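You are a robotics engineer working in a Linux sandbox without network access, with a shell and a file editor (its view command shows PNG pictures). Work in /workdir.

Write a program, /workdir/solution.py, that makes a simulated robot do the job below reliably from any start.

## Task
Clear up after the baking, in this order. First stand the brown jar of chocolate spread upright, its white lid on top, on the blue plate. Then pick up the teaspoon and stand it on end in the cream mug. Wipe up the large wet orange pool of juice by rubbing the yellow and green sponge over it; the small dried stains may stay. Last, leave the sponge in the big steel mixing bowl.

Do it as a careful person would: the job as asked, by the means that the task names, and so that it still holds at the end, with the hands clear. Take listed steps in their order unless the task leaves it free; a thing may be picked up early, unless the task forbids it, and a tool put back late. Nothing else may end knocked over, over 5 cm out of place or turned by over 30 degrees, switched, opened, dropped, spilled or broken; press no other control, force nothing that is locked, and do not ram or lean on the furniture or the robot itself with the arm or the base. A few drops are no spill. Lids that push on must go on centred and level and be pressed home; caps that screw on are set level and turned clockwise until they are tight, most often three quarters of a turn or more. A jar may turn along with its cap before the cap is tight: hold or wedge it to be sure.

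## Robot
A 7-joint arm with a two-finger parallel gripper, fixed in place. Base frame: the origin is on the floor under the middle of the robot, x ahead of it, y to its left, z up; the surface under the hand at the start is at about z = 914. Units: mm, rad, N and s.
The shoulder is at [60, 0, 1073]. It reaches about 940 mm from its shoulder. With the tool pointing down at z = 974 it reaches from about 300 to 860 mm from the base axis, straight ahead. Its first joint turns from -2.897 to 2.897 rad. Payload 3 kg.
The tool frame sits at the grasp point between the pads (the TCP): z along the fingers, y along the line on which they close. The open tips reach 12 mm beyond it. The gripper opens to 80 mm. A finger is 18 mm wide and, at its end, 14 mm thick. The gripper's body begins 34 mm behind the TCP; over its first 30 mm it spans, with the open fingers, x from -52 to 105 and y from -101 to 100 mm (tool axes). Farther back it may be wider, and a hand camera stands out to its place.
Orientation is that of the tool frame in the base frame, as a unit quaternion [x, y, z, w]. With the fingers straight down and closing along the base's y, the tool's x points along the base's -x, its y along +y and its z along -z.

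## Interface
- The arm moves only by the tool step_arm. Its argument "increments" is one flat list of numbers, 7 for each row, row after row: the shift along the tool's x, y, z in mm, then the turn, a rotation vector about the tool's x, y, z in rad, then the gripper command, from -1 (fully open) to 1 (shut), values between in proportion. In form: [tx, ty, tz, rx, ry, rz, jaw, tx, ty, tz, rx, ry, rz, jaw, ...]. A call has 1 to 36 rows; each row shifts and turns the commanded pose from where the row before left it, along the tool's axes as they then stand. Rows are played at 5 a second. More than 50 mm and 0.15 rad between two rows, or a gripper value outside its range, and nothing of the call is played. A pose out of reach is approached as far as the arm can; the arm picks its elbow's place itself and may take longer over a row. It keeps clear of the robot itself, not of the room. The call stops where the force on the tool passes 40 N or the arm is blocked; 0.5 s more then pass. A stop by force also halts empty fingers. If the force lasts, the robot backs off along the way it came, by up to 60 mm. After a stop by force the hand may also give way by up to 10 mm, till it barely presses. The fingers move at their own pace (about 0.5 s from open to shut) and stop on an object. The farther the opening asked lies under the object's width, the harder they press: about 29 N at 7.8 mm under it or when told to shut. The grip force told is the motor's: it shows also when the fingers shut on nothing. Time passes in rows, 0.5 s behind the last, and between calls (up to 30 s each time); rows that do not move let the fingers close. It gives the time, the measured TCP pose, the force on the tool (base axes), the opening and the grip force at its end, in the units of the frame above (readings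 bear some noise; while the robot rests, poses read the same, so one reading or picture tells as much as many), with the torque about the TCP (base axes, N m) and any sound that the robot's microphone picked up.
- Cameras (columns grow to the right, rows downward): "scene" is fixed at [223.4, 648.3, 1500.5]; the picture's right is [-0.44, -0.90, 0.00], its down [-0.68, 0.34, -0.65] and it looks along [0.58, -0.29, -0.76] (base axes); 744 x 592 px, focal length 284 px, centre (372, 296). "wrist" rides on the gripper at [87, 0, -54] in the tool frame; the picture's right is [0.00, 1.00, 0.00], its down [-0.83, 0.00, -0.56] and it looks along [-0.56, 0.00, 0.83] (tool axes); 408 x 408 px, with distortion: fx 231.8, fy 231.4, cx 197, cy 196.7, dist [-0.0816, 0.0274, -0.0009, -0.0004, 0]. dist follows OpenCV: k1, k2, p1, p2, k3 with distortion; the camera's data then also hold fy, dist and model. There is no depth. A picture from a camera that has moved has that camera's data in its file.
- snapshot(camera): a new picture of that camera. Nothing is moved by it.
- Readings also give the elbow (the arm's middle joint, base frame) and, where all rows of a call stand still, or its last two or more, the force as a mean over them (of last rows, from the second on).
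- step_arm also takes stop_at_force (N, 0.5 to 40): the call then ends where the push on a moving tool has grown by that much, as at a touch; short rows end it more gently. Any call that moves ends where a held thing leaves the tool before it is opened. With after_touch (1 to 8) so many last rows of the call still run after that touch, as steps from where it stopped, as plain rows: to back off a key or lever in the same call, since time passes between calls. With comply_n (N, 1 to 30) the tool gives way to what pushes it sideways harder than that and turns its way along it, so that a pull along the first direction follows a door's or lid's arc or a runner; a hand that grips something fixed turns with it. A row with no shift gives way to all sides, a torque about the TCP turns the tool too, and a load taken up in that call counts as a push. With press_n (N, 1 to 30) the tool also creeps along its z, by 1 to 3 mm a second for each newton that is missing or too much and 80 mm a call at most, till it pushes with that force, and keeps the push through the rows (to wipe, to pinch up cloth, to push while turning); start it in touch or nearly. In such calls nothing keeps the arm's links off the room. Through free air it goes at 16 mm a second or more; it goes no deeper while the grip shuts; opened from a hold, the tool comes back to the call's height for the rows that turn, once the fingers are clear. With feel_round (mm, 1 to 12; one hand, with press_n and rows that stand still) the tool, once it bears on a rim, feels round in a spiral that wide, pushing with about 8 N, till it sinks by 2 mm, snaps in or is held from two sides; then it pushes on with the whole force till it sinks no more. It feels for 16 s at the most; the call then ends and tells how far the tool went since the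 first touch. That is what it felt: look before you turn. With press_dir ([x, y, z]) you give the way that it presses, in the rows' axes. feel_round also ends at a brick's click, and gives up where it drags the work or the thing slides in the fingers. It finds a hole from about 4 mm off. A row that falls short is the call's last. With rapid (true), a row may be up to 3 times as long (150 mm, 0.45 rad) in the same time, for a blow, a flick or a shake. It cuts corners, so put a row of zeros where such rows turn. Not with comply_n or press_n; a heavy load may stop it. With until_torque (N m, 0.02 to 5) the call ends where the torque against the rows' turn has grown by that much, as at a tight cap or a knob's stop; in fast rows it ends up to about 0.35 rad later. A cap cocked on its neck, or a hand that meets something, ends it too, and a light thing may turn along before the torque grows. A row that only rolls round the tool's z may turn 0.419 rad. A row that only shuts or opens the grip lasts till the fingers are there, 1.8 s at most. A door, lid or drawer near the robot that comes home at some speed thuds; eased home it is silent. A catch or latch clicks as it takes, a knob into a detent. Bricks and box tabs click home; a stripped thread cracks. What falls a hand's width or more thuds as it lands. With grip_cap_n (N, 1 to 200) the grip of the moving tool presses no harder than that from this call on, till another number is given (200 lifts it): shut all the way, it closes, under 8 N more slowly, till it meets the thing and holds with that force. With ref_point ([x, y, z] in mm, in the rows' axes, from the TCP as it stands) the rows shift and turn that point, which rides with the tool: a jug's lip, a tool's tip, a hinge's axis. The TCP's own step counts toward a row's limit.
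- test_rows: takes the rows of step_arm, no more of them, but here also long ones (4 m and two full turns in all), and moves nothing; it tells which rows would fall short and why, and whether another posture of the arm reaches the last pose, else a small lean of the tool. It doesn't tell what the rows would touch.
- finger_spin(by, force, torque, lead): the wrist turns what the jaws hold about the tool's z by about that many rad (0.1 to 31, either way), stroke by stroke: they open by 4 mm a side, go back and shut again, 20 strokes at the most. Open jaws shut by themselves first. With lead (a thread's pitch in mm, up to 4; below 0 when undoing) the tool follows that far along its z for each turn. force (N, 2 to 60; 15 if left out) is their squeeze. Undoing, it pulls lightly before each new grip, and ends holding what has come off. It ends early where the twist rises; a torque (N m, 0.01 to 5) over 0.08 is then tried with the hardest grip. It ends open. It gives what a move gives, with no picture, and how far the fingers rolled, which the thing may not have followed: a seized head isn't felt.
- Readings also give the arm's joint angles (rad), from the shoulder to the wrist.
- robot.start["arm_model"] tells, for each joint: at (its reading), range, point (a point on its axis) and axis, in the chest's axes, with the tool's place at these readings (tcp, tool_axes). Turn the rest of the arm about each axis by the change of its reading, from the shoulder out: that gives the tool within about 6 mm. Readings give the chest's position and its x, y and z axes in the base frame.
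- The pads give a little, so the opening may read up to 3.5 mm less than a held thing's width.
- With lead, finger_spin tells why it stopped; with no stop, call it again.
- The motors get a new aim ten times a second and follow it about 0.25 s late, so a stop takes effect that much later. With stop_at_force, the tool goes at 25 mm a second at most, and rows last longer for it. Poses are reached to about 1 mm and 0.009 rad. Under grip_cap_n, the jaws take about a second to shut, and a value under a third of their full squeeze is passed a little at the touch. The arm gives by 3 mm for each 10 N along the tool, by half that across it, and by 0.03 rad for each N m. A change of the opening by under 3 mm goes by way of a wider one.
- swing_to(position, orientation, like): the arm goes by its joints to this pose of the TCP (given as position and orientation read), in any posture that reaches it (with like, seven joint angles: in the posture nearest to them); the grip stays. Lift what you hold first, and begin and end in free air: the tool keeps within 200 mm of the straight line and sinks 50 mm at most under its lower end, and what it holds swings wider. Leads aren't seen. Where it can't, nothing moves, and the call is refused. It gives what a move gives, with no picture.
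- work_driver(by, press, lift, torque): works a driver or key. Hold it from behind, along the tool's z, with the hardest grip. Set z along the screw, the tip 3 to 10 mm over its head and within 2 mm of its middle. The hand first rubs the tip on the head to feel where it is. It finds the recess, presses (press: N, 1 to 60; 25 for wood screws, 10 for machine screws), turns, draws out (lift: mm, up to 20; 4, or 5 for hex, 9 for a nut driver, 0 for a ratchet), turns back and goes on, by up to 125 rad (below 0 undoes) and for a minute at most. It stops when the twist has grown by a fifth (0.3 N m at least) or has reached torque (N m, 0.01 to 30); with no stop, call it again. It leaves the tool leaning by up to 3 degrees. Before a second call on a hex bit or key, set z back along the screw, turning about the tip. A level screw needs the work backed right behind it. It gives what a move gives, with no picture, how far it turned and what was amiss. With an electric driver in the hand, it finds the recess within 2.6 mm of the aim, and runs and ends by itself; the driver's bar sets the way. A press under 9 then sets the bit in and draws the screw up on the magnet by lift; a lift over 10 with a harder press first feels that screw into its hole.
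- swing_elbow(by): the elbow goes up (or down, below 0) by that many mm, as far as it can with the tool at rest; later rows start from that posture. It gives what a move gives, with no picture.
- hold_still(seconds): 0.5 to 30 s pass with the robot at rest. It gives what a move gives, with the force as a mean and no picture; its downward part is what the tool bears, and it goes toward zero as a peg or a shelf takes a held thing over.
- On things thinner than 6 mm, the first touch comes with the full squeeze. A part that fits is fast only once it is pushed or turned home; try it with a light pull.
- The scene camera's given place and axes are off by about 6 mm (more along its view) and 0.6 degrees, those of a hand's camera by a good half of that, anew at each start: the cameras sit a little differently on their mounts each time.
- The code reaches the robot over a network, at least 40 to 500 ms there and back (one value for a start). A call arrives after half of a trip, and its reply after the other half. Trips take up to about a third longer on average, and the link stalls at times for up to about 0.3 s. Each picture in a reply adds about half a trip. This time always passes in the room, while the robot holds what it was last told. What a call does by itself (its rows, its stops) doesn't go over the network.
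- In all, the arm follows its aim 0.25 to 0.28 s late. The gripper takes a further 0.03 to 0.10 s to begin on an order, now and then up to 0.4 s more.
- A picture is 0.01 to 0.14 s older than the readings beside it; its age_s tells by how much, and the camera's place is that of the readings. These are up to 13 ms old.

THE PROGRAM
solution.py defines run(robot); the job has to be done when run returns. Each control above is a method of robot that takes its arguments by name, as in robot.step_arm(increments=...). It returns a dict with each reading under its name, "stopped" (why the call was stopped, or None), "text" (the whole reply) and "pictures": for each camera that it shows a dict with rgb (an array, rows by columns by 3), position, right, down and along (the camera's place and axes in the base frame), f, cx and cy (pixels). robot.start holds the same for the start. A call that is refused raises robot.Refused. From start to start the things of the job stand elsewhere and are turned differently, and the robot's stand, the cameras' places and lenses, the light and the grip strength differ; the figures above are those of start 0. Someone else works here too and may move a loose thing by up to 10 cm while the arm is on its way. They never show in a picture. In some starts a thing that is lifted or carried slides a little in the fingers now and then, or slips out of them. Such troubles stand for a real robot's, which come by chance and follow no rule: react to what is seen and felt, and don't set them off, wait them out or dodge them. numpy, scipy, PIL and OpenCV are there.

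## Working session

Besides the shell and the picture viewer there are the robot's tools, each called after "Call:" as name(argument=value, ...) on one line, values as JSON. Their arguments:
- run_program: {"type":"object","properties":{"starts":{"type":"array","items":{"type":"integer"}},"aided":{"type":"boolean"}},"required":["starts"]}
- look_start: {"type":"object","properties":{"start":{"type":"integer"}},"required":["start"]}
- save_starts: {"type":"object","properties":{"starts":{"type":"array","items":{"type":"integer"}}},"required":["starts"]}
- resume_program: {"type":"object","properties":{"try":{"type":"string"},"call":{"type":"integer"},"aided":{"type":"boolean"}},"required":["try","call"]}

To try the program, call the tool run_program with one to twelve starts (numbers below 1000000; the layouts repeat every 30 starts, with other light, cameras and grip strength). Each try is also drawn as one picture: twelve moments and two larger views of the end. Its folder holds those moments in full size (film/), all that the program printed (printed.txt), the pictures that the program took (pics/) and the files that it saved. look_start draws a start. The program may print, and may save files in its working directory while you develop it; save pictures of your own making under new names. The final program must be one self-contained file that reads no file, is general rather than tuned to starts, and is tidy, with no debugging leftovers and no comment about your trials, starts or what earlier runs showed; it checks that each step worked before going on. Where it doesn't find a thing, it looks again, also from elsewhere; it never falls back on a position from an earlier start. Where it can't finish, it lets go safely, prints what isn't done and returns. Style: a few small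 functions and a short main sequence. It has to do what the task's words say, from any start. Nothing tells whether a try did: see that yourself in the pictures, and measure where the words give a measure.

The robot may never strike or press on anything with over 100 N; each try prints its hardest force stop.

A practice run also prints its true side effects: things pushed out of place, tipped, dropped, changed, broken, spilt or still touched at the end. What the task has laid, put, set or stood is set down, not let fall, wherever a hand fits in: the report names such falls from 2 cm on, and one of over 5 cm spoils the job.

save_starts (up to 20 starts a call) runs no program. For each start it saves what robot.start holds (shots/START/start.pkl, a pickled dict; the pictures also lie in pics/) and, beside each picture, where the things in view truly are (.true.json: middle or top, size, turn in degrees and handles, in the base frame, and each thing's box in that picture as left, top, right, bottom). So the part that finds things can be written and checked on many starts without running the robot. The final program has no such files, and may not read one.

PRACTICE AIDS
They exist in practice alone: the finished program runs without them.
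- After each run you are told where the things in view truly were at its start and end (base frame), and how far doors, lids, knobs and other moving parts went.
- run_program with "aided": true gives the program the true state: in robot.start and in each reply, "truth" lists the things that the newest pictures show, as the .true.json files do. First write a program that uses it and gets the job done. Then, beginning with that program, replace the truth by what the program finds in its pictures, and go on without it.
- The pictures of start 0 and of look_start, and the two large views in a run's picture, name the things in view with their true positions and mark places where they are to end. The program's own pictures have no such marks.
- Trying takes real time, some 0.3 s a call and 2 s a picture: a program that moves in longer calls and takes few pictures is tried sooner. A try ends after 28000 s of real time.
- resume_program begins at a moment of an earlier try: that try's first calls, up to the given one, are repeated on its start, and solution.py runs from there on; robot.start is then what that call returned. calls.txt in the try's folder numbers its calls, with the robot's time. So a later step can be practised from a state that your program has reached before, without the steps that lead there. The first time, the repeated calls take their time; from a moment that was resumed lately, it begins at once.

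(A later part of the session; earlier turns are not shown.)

```bash
cd /workdir; ls; ls dev; wc -l dev/p*.py
```

```text
__pycache__
dev
pics
runs
shots
solution.py
start0
aid.py
aided_main.py
build.sh
exp1.py
harness.py
lg.py
m.png
mont.py
mounts.pkl
old
p1_arm.py
p2_see.py
p3_plan.py
p4_job.py
pm.py
t1.py
t10.py
t11.py
t12.py
t2.py
t3.py
t4.py
t5.py
t6.py
t7.py
t8.py
t9.py
t_col.py
tmp_plan.py
util.py
vv.py
  182 dev/p1_arm.py
  279 dev/p2_see.py
  190 dev/p3_plan.py
  319 dev/p4_job.py
   18 dev/pm.py
  988 total
```

```bash
cd /workdir; cat dev/p1_arm.py dev/p2_see.py
```

```text
"""Clear up after the baking: jar onto the plate, spoon into the mug, wipe the juice, sponge into the bowl.

Lengths are in mm and angles in rad, in the base frame. A pose of the hand is (x, y, z, yaw, lean):
yaw is the heading of the hand's camera side, and lean swings the fingers from straight down to that side.
"""
from collections import namedtuple
from contextlib import suppress
from itertools import product

import cv2
import numpy as np
from scipy import ndimage
from scipy.optimize import least_squares
from scipy.spatial import cKDTree
from scipy.spatial.transform import Rotation

COUNTER = 914.0
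SHOULDER = np.array([60.0, 0.0, 1073.0])
UP = np.array([0.0, 0.0, 1.0])
TRAVEL_Z = COUNTER + 240
CUPBOARD_Z, CUPBOARD_RANGE = COUNTER + 415, 680.0    # wall cupboards hang over the back of the counter

LID_RADIUS, LID_HEIGHT, JAR_HEIGHT = 35.8, 19.0, 113.0
PLATE_RADIUS, PLATE_RIM, PLATE_FLOOR = 99.0, COUNTER + 19, COUNTER + 6
BOWL_RADIUS, BOWL_RIM, BOWL_FLOOR = 129.0, COUNTER + 124, COUNTER + 4
MUG_RADIUS, MUG_RIM, MUG_FLOOR = 39.0, COUNTER + 95, COUNTER + 7
SPOON_LENGTH, SPOON_OPENING = 140.0, 36.0
SPONGE_LENGTH, SPONGE_WIDTH, SPONGE_HEIGHT = 96.0, 66.0, 32.0
ENOUGH_ROOM = 12.0


class Trouble(Exception):
    """A step did not go as planned."""


# ---------------------------------------------------------------- moving

def heading(angle):
    return np.array([np.cos(angle), np.sin(angle), 0.0])


def bearing(point):
    return np.arctan2(point[1] - SHOULDER[1], point[0] - SHOULDER[0])


def apart(a, b):
    return np.hypot(a[0] - b[0], a[1] - b[1])


def axes(pose):
    return Rotation.from_euler("ZYX", [pose[3], -pose[4], np.pi]).as_matrix()


def pose_at(point, z, yaw=None, lean=0.0):
    """A pose over the point, its yaw wound into the wrist's range; by default the camera looks outward."""
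    inward = bearing(point) + np.pi
    twist = 0.0 if yaw is None else (yaw - inward + 2.35) % (2 * np.pi) - 2.35
    return np.array([point[0], point[1], z, inward + twist, lean])


def shifted(pose, shift):
    return pose + np.r_[shift, 0.0, 0.0]


def ducked(pose):
    """The pose, lowered as far as needed to keep the top of the wrist under the cupboards."""
    crown = pose[:3] - 290 * axes(pose)[:, 2] + 45 * abs(np.sin(pose[4])) * UP
    ceiling = CUPBOARD_Z + 2 * max(0.0, CUPBOARD_RANGE - np.hypot(*crown[:2]))
    return shifted(pose, min(0.0, ceiling - crown[2]) * UP)


def line(start, end, step=40.0, turn=0.13):
    count = max(np.linalg.norm((end - start)[:3]) / step, np.linalg.norm((end - start)[3:]) / turn)
    return list(np.linspace(start, end, max(1, int(np.ceil(count - 1e-6))) + 1)[1:])


def arc(start, end, step=40.0):
    """Poses from start to end on a way that bends round the shoulder."""
    path = line(start, end, step * 0.8)
    angles = np.linspace(bearing(start), bearing(end), len(path) + 1)[1:]
    ranges = np.linspace(apart(start, SHOULDER), apart(end, SHOULDER), len(path) + 1)[1:]
    return [np.r_[(SHOULDER + r * heading(a))[:2], pose[2:]] for pose, a, r in zip(path, angles, ranges)]


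def twist_of(pose):
    return pose[3] - bearing(pose) - np.pi


def way_home(pose):
    """Poses that lead up from the pose and in to the free air near the base."""
    def drawn_in(reach, z, lean):
        return np.r_[(SHOULDER + min(reach, apart(pose, SHOULDER)) * heading(bearing(pose)))[:2], z, pose[3], lean]
    height = max(pose[2], TRAVEL_Z)
    return [drawn_in(2000, height, pose[4]), drawn_in(580, height, pose[4]), drawn_in(430, COUNTER + 310, 0.0)]


class Arm:
    """The arm and its gripper; keeps track of the commanded pose."""

    def __init__(self, robot):
        self.robot, self.state, self.jaw = robot, robot.start, -1.0
        self.take_measured_pose()

    def measured(self):
        return np.array(self.state["position"]), Rotation.from_quat(self.state["orientation"]).as_matrix()

    def take_measured_pose(self):
        self.position, self.frame = self.measured()
        yaw, lean = np.arctan2(self.frame[0, 1], -self.frame[1, 1]), np.arctan2(self.frame[2, 0], -self.frame[2, 2])
        self.pose = pose_at(self.position, self.position[2], yaw, lean)

    def arrive(self, state, pose):
        """Take in the reply to a move; False if the arm was stopped or fell short."""
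        self.state = state
        position, frame = self.measured()
        miss, turn = position - pose[:3], Rotation.from_matrix(axes(pose).T @ frame).as_rotvec()
        if state["stopped"] or np.linalg.norm(miss) > 4 or np.linalg.norm(turn) > 0.03:
            self.take_measured_pose()
        else:
            self.pose, self.position = pose, pose[:3] + 0.6 * miss
            self.frame = axes(pose) @ Rotation.from_rotvec(0.3 * turn).as_matrix()
        return not state["stopped"] and "short by" not in state["text"]

    def rows(self, path):
        rows, position, frame = [], self.position, self.frame
        for pose in path:
            turn = Rotation.from_matrix(frame.T @ axes(pose)).as_rotvec()
            rows += [*frame.T @ (pose[:3] - position), *turn, self.jaw]
            position, frame = pose[:3], axes(pose)
        return [float(value) for value in rows]

    def reaches(self, poses):
        return "short by" not in self.robot.test_rows(increments=self.rows(poses))["text"]

    def follow(self, path, **options):
        """Play the poses; False if the arm was stopped or fell short."""
        path = [pose for a, b in zip([self.pose] + path, path) for pose in line(a, b, 46.0, 0.135)]
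        for first in range(0, len(path), 36):
            part = path[first:first + 36]
            if not self.arrive(self.robot.step_arm(increments=self.rows(part), **options), part[-1]):
                return False
        return True

    def move(self, *poses, step=40.0, duck=False):
        path = [pose for a, b in zip((self.pose,) + poses, poses) for pose in line(a, b, step)]
        if not self.follow([ducked(pose) for pose in path] if duck else path):
            raise Trouble(f"the arm stopped on its way ({self.state['stopped'] or 'out of reach'})")

    def swing(self, pose):
        """Go to a pose near the base by the joints, ending with the elbow up."""
        like = [float(bearing(pose)), -0.45, 0.0, 2.1, 0.0, 1.45, float(-twist_of(pose))]
        state = self.robot.swing_to(position=pose[:3].tolist(), like=like,
                                    orientation=Rotation.from_matrix(axes(pose)).as_quat().tolist())
        if not self.arrive(state, pose):
            raise Trouble(f"the arm stopped in a swing ({state['stopped']})")

    def travel(self, pose):
        """Go to the pose by way of the free air near the base."""
        leave, come = way_home(self.pose), way_home(pose)[::-1]
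        if abs(twist_of(pose) - twist_of(self.pose)) > 0.9 or abs(self.state["joint angles"][2]) > 0.7:
            self.move(*leave, duck=True)
            self.swing(come[0])
            self.move(*come[1:], pose, duck=True)
        elif min(self.pose[2], pose[2]) >= TRAVEL_Z:
            self.move(*arc(self.pose, pose), duck=True)
        else:
            self.move(*leave[:2], *arc(leave[1], come[1]), come[2], pose, duck=True)

    def feel(self, pose, force, step=5.0):
        """Go slowly to the pose; True if something was touched on the way."""
        return not self.follow(line(self.pose, pose, step), stop_at_force=force)

    def grip(self, opening):
        """Set the fingers' opening (0 shuts them) and return what it then reads."""
        self.jaw = 1 - opening / 40.0
        if not self.follow([self.pose] * 3):
            self.follow([self.pose] * 3)
        return self.state["width"]

    def holds(self):
        return self.state["grasp_force"] > 3 and self.state["width"] > 0.6



# ---------------------------------------------------------------- seeing

Top = namedtuple("Top", "light red yellow step")


class View:
    """A picture with its camera. light, red and yellow are log colours, taken relative to the counter's."""

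    def __init__(self, picture, mount=np.zeros(6), in_front=()):
        self.picture = picture
        self.set_mount(mount)
        free = np.ones(picture["rgb"].shape[:2], np.uint8)
        for corners in in_front:
            cv2.fillConvexPoly(free, cv2.convexHull(self.project(corners).astype(np.int32)), 0)
        self.free = np.pad(cv2.erode(free, np.ones((9, 9)))[1:-1, 1:-1], 1)
        r, g, b = np.log(blur(picture["rgb"].astype(np.float32), 0.6) + 8).transpose(2, 0, 1)
        colours = np.stack([(r + g + b) / 3, r - g, g - b])
        grey = colours[:, (self.free > 0) & (np.abs(colours[1:]).max(axis=0) < 0.22)]
        white = np.median(grey[:, grey[0] >= np.median(grey[0])], axis=1)
        self.light, self.red, self.yellow = colours - white[:, None, None]

    def set_mount(self, mount):
        """Correct the camera's given place by a shift and a turn, both in its own axes."""
        frame = np.column_stack([self.picture[axis] for axis in ("right", "down", "along")])
        self.position = self.picture["position"] + frame @ mount[:3]
        self.frame = frame @ Rotation.from_rotvec(mount[3:]).as_matrix()

    def project(self, points):
        lens, local = self.picture, (points - self.position) @ self.frame
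        k1, k2, p1, p2, _ = lens.get("dist", np.zeros(5))
        x, y = (np.clip(local[..., axis] / np.maximum(local[..., 2], 1e-3), -3, 3) for axis in (0, 1))
        r2 = np.minimum(x * x + y * y, 2.0)
        swell = 1 + k1 * r2 + k2 * r2 * r2
        column = x * swell + 2 * p1 * x * y + p2 * (r2 + 2 * x * x)
        row = y * swell + 2 * p2 * x * y + p1 * (r2 + 2 * y * y)
        return np.stack([lens["cx"] + lens["f"] * column, lens["cy"] + lens.get("fy", lens["f"]) * row], axis=-1)


def read(image, pixels):
    return cv2.remap(image.astype(np.float32), pixels.astype(np.float32), None, cv2.INTER_LINEAR,
                     borderMode=cv2.BORDER_REPLICATE)


def blur(image, sigma):
    return cv2.GaussianBlur(image, (0, 0), sigma)


def ramp(values, low, high):
    return np.clip((values - low) / (high - low), 0, 1)


def grain(image):
    """The image's edges as complex numbers whose angle is twice the edge's direction."""
    return (cv2.Sobel(image, -1, 1, 0) + 1j * cv2.Sobel(image, -1, 0, 1)) ** 2 / 64


def blue(top):
    return ramp(-top.yellow, 0.15, 0.3) * ramp(-top.red, 0.03, 0.12)


def green(top):
    return ramp(-top.red, 0.2, 0.35) * ramp(top.yellow, 0.1, 0.2) * ramp(-top.light, 0.3, 0.5)


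def orange(top):
    return ramp(top.red + top.yellow + 0.45 * np.minimum(top.light, 0), 0.05, 0.15) * ramp(top.red, 0.02, 0.07)


def cream(top):
    tint = blur(top.yellow - top.red + 0.05 * np.clip(top.light, -0.6, 0), 1.0)
    return ramp(tint, 0.015, 0.05) * ramp(top.red, -0.05, -0.02) * ramp(-top.yellow, -0.4, -0.3)


def bright(top):
    return ramp(top.light, -0.45, -0.05)


def steel(top):
    return ramp(-top.light, 0.0, 0.3) * ramp(-np.hypot(top.red, top.yellow), -0.4, -0.25)


def shiny(top):
    level = np.clip(160 + 100 * top.light, 0, 255).astype(np.uint8)
    contrast = cv2.absdiff(level, cv2.medianBlur(level, 2 * int(30 / top.step) + 1)).astype(np.float32)
    return ramp(contrast, 5, 25) * ramp(top.red, -0.15, -0.08) * ramp(-top.yellow, -0.4, -0.25)


def ring(radius):
    return np.array([radius * heading(a) for a in np.arange(48) * np.pi / 24])


def mirrored(half):
    return np.r_[half, np.array(half)[::-1] * [1, -1, 1]]


def placed(points, place):
    """The points of a model, turned and shifted to a place (x, y, yaw)."""
    return Rotation.from_rotvec(place[2] * UP).apply(points) + [place[0], place[1], 0.0]


SPOON_BOWL = np.array([[47 + 23.5 * np.cos(a), 14.5 * np.sin(a), 3 - 2.5 * np.cos(a)]
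                       for a in np.linspace(2.9, -2.9, 36)])
SPOON_HANDLE = np.array([[-70, 2, -5], [-67, 4.2, -5], [-40, 3.9, -2], [-10, 3.1, 3], [21, 2.3, 6]])

# A thing is found by its outline at height z, its colour and a margin of other colours round it.
# It looks the same again after a turn by its period, and it counts as seen from its least score on.
Thing = namedtuple("Thing", "name outline z colour margin period least")
JAR = Thing("jar", ring(LID_RADIUS), BOWL_FLOOR + JAR_HEIGHT, bright, 40, 0, 0.55)
BOWL = Thing("bowl", ring(BOWL_RADIUS), BOWL_RIM, steel, 20, 0, 0.35)
PLATE = Thing("plate", ring(PLATE_RADIUS), PLATE_RIM, blue, 20, 0, 0.4)
MUG = Thing("mug", ring(MUG_RADIUS - 3), MUG_RIM, cream, 20, 0, 0.35)
SPOON = Thing("spoon", mirrored([*SPOON_HANDLE, *SPOON_BOWL[:18]]), COUNTER + 8, shiny, 14, 2 * np.pi, 0.47)
SPONGE = Thing("sponge", mirrored([[45, 30, 0], [-45, 30, 0]]), COUNTER + SPONGE_HEIGHT, green, 12, np.pi, 0.55)
POOL = Thing("pool", ring(45), COUNTER, orange, 45, 0, 0.3)


def patch(centre, half, z, step):
    ticks = np.arange(-half, half + step / 2, step)
    x, y = np.meshgrid(centre[0] + ticks, centre[1] + ticks)
    return np.stack([x, y, np.full_like(x, z)], axis=-1)


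def from_above(views, colour, grid):
    """The colour and the edges that the views agree on over a level grid."""
    weights, colours, edges = [], [], []
    for view in views:
        pixels, step = view.project(grid), grid[0, 1, 0] - grid[0, 0, 0]
        top = Top(read(view.light, pixels), read(view.red, pixels), read(view.yellow, pixels), step)
        edge = grain(top.light) + 2 * grain(top.yellow)
        weights.append(cv2.erode(read(view.free, pixels), np.ones((3, 3))))
        colours.append(colour(top))
        edges.append(edge / (np.abs(edge) + 0.03 ** 2))
    weights = weights / np.maximum(np.sum(weights, axis=0), 0.7 * len(views))
    return (weights * colours).sum(axis=0), (weights * edges).sum(axis=0)


def template(thing, yaw, step):
    """Kernels that answer to the thing's colour and to its edges."""
    half = int((np.linalg.norm(thing.outline, axis=1).max() + thing.margin) / step) + 3
    mask = np.zeros((2 * half + 1,) * 2, np.uint8)
    corners = placed(thing.outline, (0, 0, yaw))[:, :2] / step + half
    cv2.fillPoly(mask, [np.round(16 * corners).astype(np.int32)], 255, cv2.LINE_AA, 4)
    inside = blur(mask.astype(np.float32) / 255, 0.5)
    away = step * ndimage.distance_transform_edt(inside < 0.5)
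    around = (away > 2) & (away < thing.margin)
    edge = grain(inside)
    return inside / inside.sum() - around / around.sum(), edge / np.abs(edge).sum()


def match(views, thing, centre, half, yaws, step, avoid=()):
    """The best place (x, y, yaw) for the thing within half of the centre, and its score from 0 to 1."""
    border = len(template(thing, 0, step)[0]) // 2
    grid = patch(centre, (half // step + border) * step, thing.z, step)
    colour, edges = from_above(views, thing.colour, grid)
    allowed = np.pad(np.ones(np.array(colour.shape) - 2 * border, bool), border)
    allowed &= np.abs(np.hypot(*(grid - SHOULDER).T[:2]).T - 600) < 360
    for spot in avoid:
        allowed &= np.hypot(grid[..., 0] - spot[0], grid[..., 1] - spot[1]) > 60
    best = (np.r_[centre[:2], 0.0], 0.0)
    for yaw in yaws:
        by_colour, by_edge = template(thing, yaw, step)
        tint = cv2.filter2D(colour, -1, by_colour)
        shape = cv2.filter2D(edges.real, -1, by_edge.real) + cv2.filter2D(edges.imag, -1, by_edge.imag)
        scores = np.sqrt(tint.clip(0) * shape.clip(0)) * allowed
        if scores.max() > best[1]:
            best = (np.r_[grid.reshape(-1, 3)[scores.argmax(), :2], yaw], scores.max())
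    return best


def locate(views, thing, centre, half, avoid=()):
    """Match the thing roughly, then finely."""
    step = 2.5 if thing.period else 4.0
    place, score = match(views, thing, centre, half, np.arange(0, thing.period + 0.01, 0.1), step, avoid)
    yaws = place[2] + np.linspace(-0.09, 0.09, 7) if thing.period else [0.0]
    place, fine_score = match(views, thing, place, 8, yaws, 1.5)
    return place, max(score, fine_score)


def lid_edges(view, lid, reach):
    """Points on the lid's outline, their normals in the picture and the edge pixels within reach of them."""
    circle = ring(LID_RADIUS)
    points = circle - LID_HEIGHT * UP * (circle @ (view.position - lid) > LID_RADIUS ** 2)[:, None]
    pixels = view.project(lid + points)
    ahead = view.project(lid + points + np.cross(UP, circle) / 50) - pixels
    normals = ahead[:, ::-1] * [-1, 1] / np.linalg.norm(ahead, axis=1, keepdims=True)
    lines = pixels[:, None] + np.arange(-reach, reach + 0.1, 0.25)[:, None] * normals[:, None]
    whiteness = np.exp(view.light) + 2 * np.clip(view.yellow, -0.2, 0.08)
    drop = -ndimage.gaussian_filter1d(read(whiteness, lines), 4, order=1, mode="nearest")
    found = (drop.max(axis=1) > 0.006) & (read(view.free, lines).min(axis=1) > 0.99)
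    return points[found], normals[found], lines[np.arange(len(lines)), drop.argmax(axis=1)][found]


def fit_lid(views, lid, mount, mount_doubt):
    """Fit the top of the lid and the camera's mount to the views; also gives the share of edges that agree."""
    def misses(values):
        for view in views:
            view.set_mount(values[3:])
        return np.concatenate([np.sum((view.project(values[:3] + points) - pixels) * normals, axis=1)
                               for view, (points, normals, pixels) in zip(views, edges)])
    values = guess = np.r_[lid, mount]
    doubt = np.r_[50, 50, 2, mount_doubt * np.array([3, 3, 5, 0.004, 0.004, 0.004])]
    for reach in (14, 7, 3):
        edges = [lid_edges(view, values[:3], reach) for view in views]
        values = least_squares(lambda v: np.r_[misses(v), (v - guess) / doubt], values, x_scale=doubt,
                               loss="soft_l1", f_scale=reach / 6).x
    return values[:3], values[3:], np.sum(np.abs(misses(values)) < 1.5) / (48 * len(views))


def support(view, curves, spread):
    """How well the picture's edges follow each of these curves (n by m by 3), from -1 to 1."""
    pixels = view.project(curves)
    ahead = np.gradient(pixels, axis=1) @ [1, 1j]
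    edges = grain(view.light) + 2 * grain(view.yellow) + 2 * grain(view.red)
    edges /= np.abs(edges) + 0.012 ** 2
    found = read(blur(edges.real, spread), pixels) + 1j * read(blur(edges.imag, spread), pixels)
    return -np.mean((found * np.conj(ahead) / (ahead + 1e-9)).real * read(view.free, pixels), axis=1)


def fit_held_spoon(view, position, frame, tip, axis):
    """The held spoon's tip and axis in the tool's axes, given what they were; also the score of the fit."""
    grip = np.array([-2.0, 0.0, 10.0])
    best = before = np.array([np.arctan2(axis[2], axis[0]), 0.0, (tip - grip) @ axis])
    for spans, counts, spread in (((0.8, 0.06, 28), (65, 7, 29), 1.5), ((0.06, 0.02, 4), (13, 9, 13), 0.6)):
        tries = best + np.array(list(product(*map(np.linspace, -np.array(spans), spans, counts))))
        turns = Rotation.from_euler("YZX", tries * [-1, 1, 0] + [0, 0, np.pi]).as_matrix()
        tips = grip + tries[:, 2:] * turns[:, :, 0]
        bowls = np.einsum("nij,mj->nmi", turns, SPOON_BOWL - [SPOON_LENGTH / 2, 0, 0]) + tips[:, None]
        scores = support(view, bowls @ frame.T + position, spread)
        pick = np.argmax(scores - np.abs(tries - before) @ [0.1, 0.0, 0.003])
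        best = tries[pick]
    return tips[pick], turns[pick, :, 0], scores[pick]


def handle_score(view, mug):
    """How well the picture shows a thin handle that leans on the mug's rim and sticks out over it."""
    sides = []
    for angle, foot in product(np.arange(0, 2 * np.pi, 0.05), (-22, -8, 8)):
        start = np.r_[mug[:2], MUG_FLOOR] + foot * heading(angle)
        along = np.r_[mug[:2], MUG_RIM] + 32 * heading(angle) - start
        middle = start + np.linspace(95, 135, 16)[:, None] * along / np.linalg.norm(along)
        across = np.cross(along, view.position - start)
        sides += [middle + side * across / np.linalg.norm(across) for side in (-3.2, 3.2)]
    return support(view, np.array(sides), 0.6).reshape(-1, 2).min(axis=1).max()


def wet_spots(view, centre):
    """Points of the orange patch round the centre."""
    grid = patch(centre, 130, COUNTER, 2.0)
    labels = ndimage.label(from_above([view], orange, grid)[0] > 0.5)[0]
    middle = labels[50:81, 50:81]
    return grid[ndimage.binary_fill_holes(labels == np.bincount(middle[middle > 0], minlength=2)[1:].argmax() + 1)]


def standing_points(views, centre):
    """Points on whatever stands on the counter: where the views agree at one height better than at any other."""
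    grids = np.array([patch(centre, 440, z, 4.0) for z in np.arange(COUNTER, COUNTER + 300, 8)])
    pixels = [view.project(grids) for view in views]
    details = [view.light - blur(view.light, 3) for view in views]
    scores = np.zeros(grids.shape[:3])
    for level in range(len(grids)):
        seen = np.array([read(view.free, spots[level]) for view, spots in zip(views, pixels)])
        values = seen * [read(detail, spots[level]) for detail, spots in zip(details, pixels)]
        own = (values ** 2).sum(axis=0)
        shared = (values.sum(axis=0) ** 2 - own) / np.maximum(seen.sum(axis=0) - 1, 2.5)
        scores[level] = blur(shared, 1.8) / (blur(own, 1.8) + 4 * 0.012 ** 2)
    likely = scores > 0.55
    wins = np.zeros(grids.shape[:3])
    for spots in pixels:
        cells, best = tuple(np.clip(spots[likely] / 3, 0, 199).astype(int).T), np.zeros((200, 200))
        np.maximum.at(best, cells, scores[likely])
        wins[likely] += scores[likely] > best[cells] - 0.05
    solid = wins >= len(views) - 1
    solid &= ndimage.uniform_filter(solid.astype(float), 3) > 0.2
    tops = np.where(solid, grids[..., 2], 0).max(axis=0)
    under = (grids[..., 2] <= tops) & (tops > COUNTER + 20)
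    under &= ~ndimage.binary_erosion(under, iterations=2)
    return grids[:, ::2, ::2][under[:, ::2, ::2]]
```

```bash
cd /workdir; cat dev/p3_plan.py
```

```text
# ---------------------------------------------------------------- planning

def hand_boxes(opening):
    """The hand as boxes (low corner, high corner) in the tool's axes."""
    gap = opening / 2
    return np.array([
        [[-10, gap, -8], [10, gap + 16, 12]], [[-10, -gap - 16, -8], [10, -gap, 12]],
        [[-11, gap, -34], [11, gap + 28, -8]], [[-11, -gap - 28, -34], [11, -gap, -8]],
        [[-22, -102, -60], [22, 102, -34]], [[-32, -104, -105], [32, 104, -60]],
        [[-53, -30, -105], [-30, 30, -55]], [[72, -18, -88], [112, 18, -48]],
        [[30, -10, -125], [95, 10, -72]], [[-55, -55, -290], [55, 55, -105]]], float)


def corners_of(box):
    return np.array(list(product(*box.T)))


def box_gap(pose, boxes, points):
    """The least distance between the points and boxes that ride with the tool."""
    local = (points - pose[:3]) @ axes(pose)
    local = local[np.linalg.norm(local - [0, 0, -120], axis=1) < 260][:, None]
    outside = np.maximum(np.maximum(boxes[:, 0] - local, local - boxes[:, 1]), 0)
    return np.sqrt((outside ** 2).sum(axis=2).min(initial=1e4))


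def forearm(pose):
    """Roughly where the elbow and the wrist are, with the elbow up; None if the arm can't take the pose."""
    along = axes(pose)[:, 2]
    flange = pose[:3] - 207 * along
    across = heading(bearing(flange) + np.pi / 2)
    side = np.cross(across, along)
    wrist = flange + 88 * side / np.linalg.norm(side)
    span = np.linalg.norm(wrist - SHOULDER)
    if not 250 < span < 712:
        return None
    out = (wrist - SHOULDER) / span
    ahead = (span ** 2 + 327 ** 2 - 393 ** 2) / (2 * span)
    elbow = SHOULDER + ahead * out + np.sqrt(327 ** 2 - ahead ** 2) * np.cross(out, across)
    bend = np.arctan2(np.cross(wrist - elbow, along) @ across, (wrist - elbow) @ along) - 0.21
    return (elbow, wrist) if bend > -0.48 else None


def room(poses, opening, points):
    """How much room the hand and the forearm have at these poses; below zero if one is out of reach."""
    least = 100.0
    for pose in poses:
        joints = forearm(pose)
        if joints is None:
            return -50.0
        elbow, wrist = joints
        bone = elbow - wrist
        share = np.clip((points - wrist) @ bone / (bone @ bone), 0, 1)
        beside = np.linalg.norm(points - wrist - share[:, None] * bone, axis=1).min() - 70
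        least = min(least, beside, box_gap(pose, hand_boxes(opening), points))
    return least


def wall(centre, radius, top, foot_radius=None):
    """Points on the side of a round thing that stands on the counter."""
    points = []
    for z in np.arange(top, COUNTER, -10.0):
        share = np.sqrt((z - COUNTER) / (top - COUNTER))
        r = radius if foot_radius is None else foot_radius + (radius - foot_radius) * share
        points += [[*(centre[:2] + r * heading(a)[:2]), z] for a in np.arange(0, 2 * np.pi, 9 / r)]
    return np.array(points)


def way_down(pose, opening, points):
    """The roomiest way down to the pose, as (room, poses from the top)."""
    low = [shifted(pose, 25 * UP), pose]
    gap, ways = room(low, opening, points), []
    for drift in [np.zeros(3)] + [50 * heading(a) for a in np.arange(6) * np.pi / 3]:
        high = [shifted(pose, 110 * UP + drift), shifted(pose, 80 * UP + drift), shifted(pose, 50 * UP + drift / 2)]
        ways.append((min(gap, room(high, opening, points)), high + low))
        if ways[-1][0] >= min(gap, ENOUGH_ROOM):
            break
    return max(ways, key=lambda way: way[0])


def spoon_grip(spoon, back, lean, flip=0.0, skew=0.0):
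    """The pose that grips the spoon this far behind its middle, and the spoon's tip and axis in the tool's axes."""
    point = np.r_[spoon[:2], COUNTER + 7] - back * heading(spoon[2])
    tips = 12 * np.cos(lean) + 9 * abs(np.sin(lean))
    pose = pose_at(point, COUNTER + tips + 1, spoon[2] + skew + flip, lean)
    axis = axes(pose).T @ heading(spoon[2] + skew)
    return pose, axes(pose).T @ (point - pose[:3]) + (SPOON_LENGTH / 2 + back) * axis, axis


def spoon_stands(mug, tip, axis, points):
    """Ways to stand the held spoon in the mug, as (merit, poses from over the mug into it), the best first."""
    stands = []
    for turn, slope, rise in product((0, 0.3, -0.3, 0.6, -0.6), (0.0, 0.15, 0.3), (0, 10)):
        outward = bearing(mug) + turn
        pose = pose_at(mug, 0, outward + np.pi, slope - np.arctan2(axis[0], axis[2]))
        foot = np.r_[mug[:2], MUG_FLOOR + rise] - 40 * slope * heading(outward)
        pose[:3] = foot - axes(pose) @ tip
        over = shifted(pose, np.r_[mug[:2], MUG_RIM + 25] - foot)
        gap = room([pose, (pose + over) / 2, over], 30, points)
        stands.append((min(gap, ENOUGH_ROOM) - 0.5 * rise - 8 * slope - 3 * abs(turn), [over, pose]))
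    return sorted(stands, key=lambda stand: -stand[0])


def grips_to_stand(spoon, mug, points):
    """Slanted grips on the handle from which the spoon can be stood in the mug, the best first."""
    plans = []
    for lean, back in product((0.7, 0.55, 0.4), (34.0, 42.0)):
        pose, tip, axis = spoon_grip(spoon, back, lean)
        gap, way = way_down(pose, SPOON_OPENING, points)
        merit = spoon_stands(mug, tip, axis, points)[0][0] - wrist_strain(pose) if gap >= ENOUGH_ROOM else 0.0
        if merit > 2:
            plans.append((merit + 0.3 * min(gap, 30) - 5 * abs(lean - 0.55) - 0.15 * back, way, tip, axis))
    return [plan[1:] for plan in sorted(plans, key=lambda plan: -plan[0])]


def grips_to_shift(spoon, points):
    """Any grips that get the spoon out of a tight place, the best first."""
    plans = []
    for back, lean, flip, skew in product((28, 45, 15, 0), (0, 0.3, -0.3), (0, np.pi), (0, 0.35, -0.35)):
        pose, tip, axis = spoon_grip(spoon, back, lean, flip, skew)
        gap, way = way_down(pose, SPOON_OPENING, points)
        strain = 10 * abs(lean) + 15 * abs(skew) + 0.25 * max(0, 28 - back) + wrist_strain(pose)
        if gap > 0:
            plans.append((min(gap, ENOUGH_ROOM + 5) - strain, way, tip, axis))
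    return [plan[1:] for plan in sorted(plans, key=lambda plan: -plan[0])]


def wrist_strain(pose):
    """A cost that grows as the last joint nears its stops."""
    return 25 * max(0.0, abs(twist_of(pose) - 0.8) - 2.2) ** 2


def free_place(things, flat, tip, axis, points):
    """The pose that lays the held spoon down between the given things, with room for a slanted grip."""
    lean = np.arctan2(axis[2] * np.sign(axis[0]), abs(axis[0]))
    flip = 0.0 if axis[0] > 0 else np.pi
    shares = np.random.default_rng(0).dirichlet(np.full(len(things), 0.7), 60)
    places = []
    for centre, turn in product(shares @ np.array([thing[:2] for thing in things]), np.arange(-2.4, 1.7, 0.8)):
        spoon = np.r_[centre, bearing(centre) + np.pi - turn]
        along = centre + np.linspace(-70, 70, 5)[:, None] * heading(spoon[2])[:2]
        gap = np.linalg.norm(flat[:, None] - along, axis=2).min() - 20
        if gap > 10:
            pose = pose_at(centre, 0, spoon[2] + flip, lean)
            pose[:3] = np.r_[along[-1], COUNTER + 7] - axes(pose) @ tip
            poses = [shifted(p, rise * UP) for p in (pose, spoon_grip(spoon, 34, 0.55)[0]) for rise in (0, 80)]
            places.append((min(gap, room(poses, SPOON_OPENING, points), 40) - wrist_strain(pose), pose))
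    if not places:
        raise Trouble("there is no free place on the counter")
    return max(places, key=lambda place: place[0])[1]


def sponge_grips(sponge, points):
    """Ways down to a grip across the sponge, the best first."""
    plans = []
    for flip, lean, along in product((0, np.pi), (0, 0.25, -0.25, 0.5), (0, 15, -15)):
        pose = pose_at(np.r_[sponge[:2], 0] + along * heading(sponge[2]), COUNTER + 22, sponge[2] + flip, lean)
        gap, way = way_down(pose, 80, points)
        if gap > 0:
            plans.append((min(gap, ENOUGH_ROOM) - 20 * abs(lean) - 0.25 * abs(along) - wrist_strain(pose), way))
    return [plan[1] for plan in sorted(plans, key=lambda plan: -plan[0])]


def wiping_yaw(spots, points):
    """The hand's yaw that leaves it most room while it rubs over the spots."""
    def merit(twist):
        yaw = bearing(spots.mean(axis=0)) + np.pi + twist
        poses = [pose_at(spot, z, yaw) for spot in spots for z in (COUNTER + 20, COUNTER + 90)]
        return min(room(poses, 40, points), 30) - 2 * abs(twist - 0.5), yaw
    return max(map(merit, np.arange(-1.25, 2.8, 0.25)))[1]



def overlook(point, aside=0.0):
    """A pose from which the hand's camera looks down on the point."""
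    reach, outward = apart(point, SHOULDER), bearing(point)
    spot = SHOULDER + np.clip(reach, 350, 660) * heading(outward) + aside * heading(outward + np.pi / 2)
    return ducked(pose_at(spot, COUNTER + 300, None, -0.4 * ramp(reach, 500, 700)))


def wiping_lanes(spots, crosswise):
    """The turning points of a zigzag over the spots."""
    centre = spots.mean(axis=0)
    angle = np.radians(cv2.minAreaRect(spots[:, :2].astype(np.float32))[2]) + crosswise * np.pi / 2
    along, across = heading(angle), heading(angle + np.pi / 2)
    ends, sides = (spots - centre) @ along, (spots - centre) @ across
    lanes = np.linspace(0.75 * sides.min(), 0.75 * sides.max(), int(np.ptp(sides) / 40) + 2)
    return np.array([centre + lane * across + 0.9 * end * along
                     for k, lane in enumerate(lanes) for end in (ends.min(), ends.max())[::(-1) ** k]])
```

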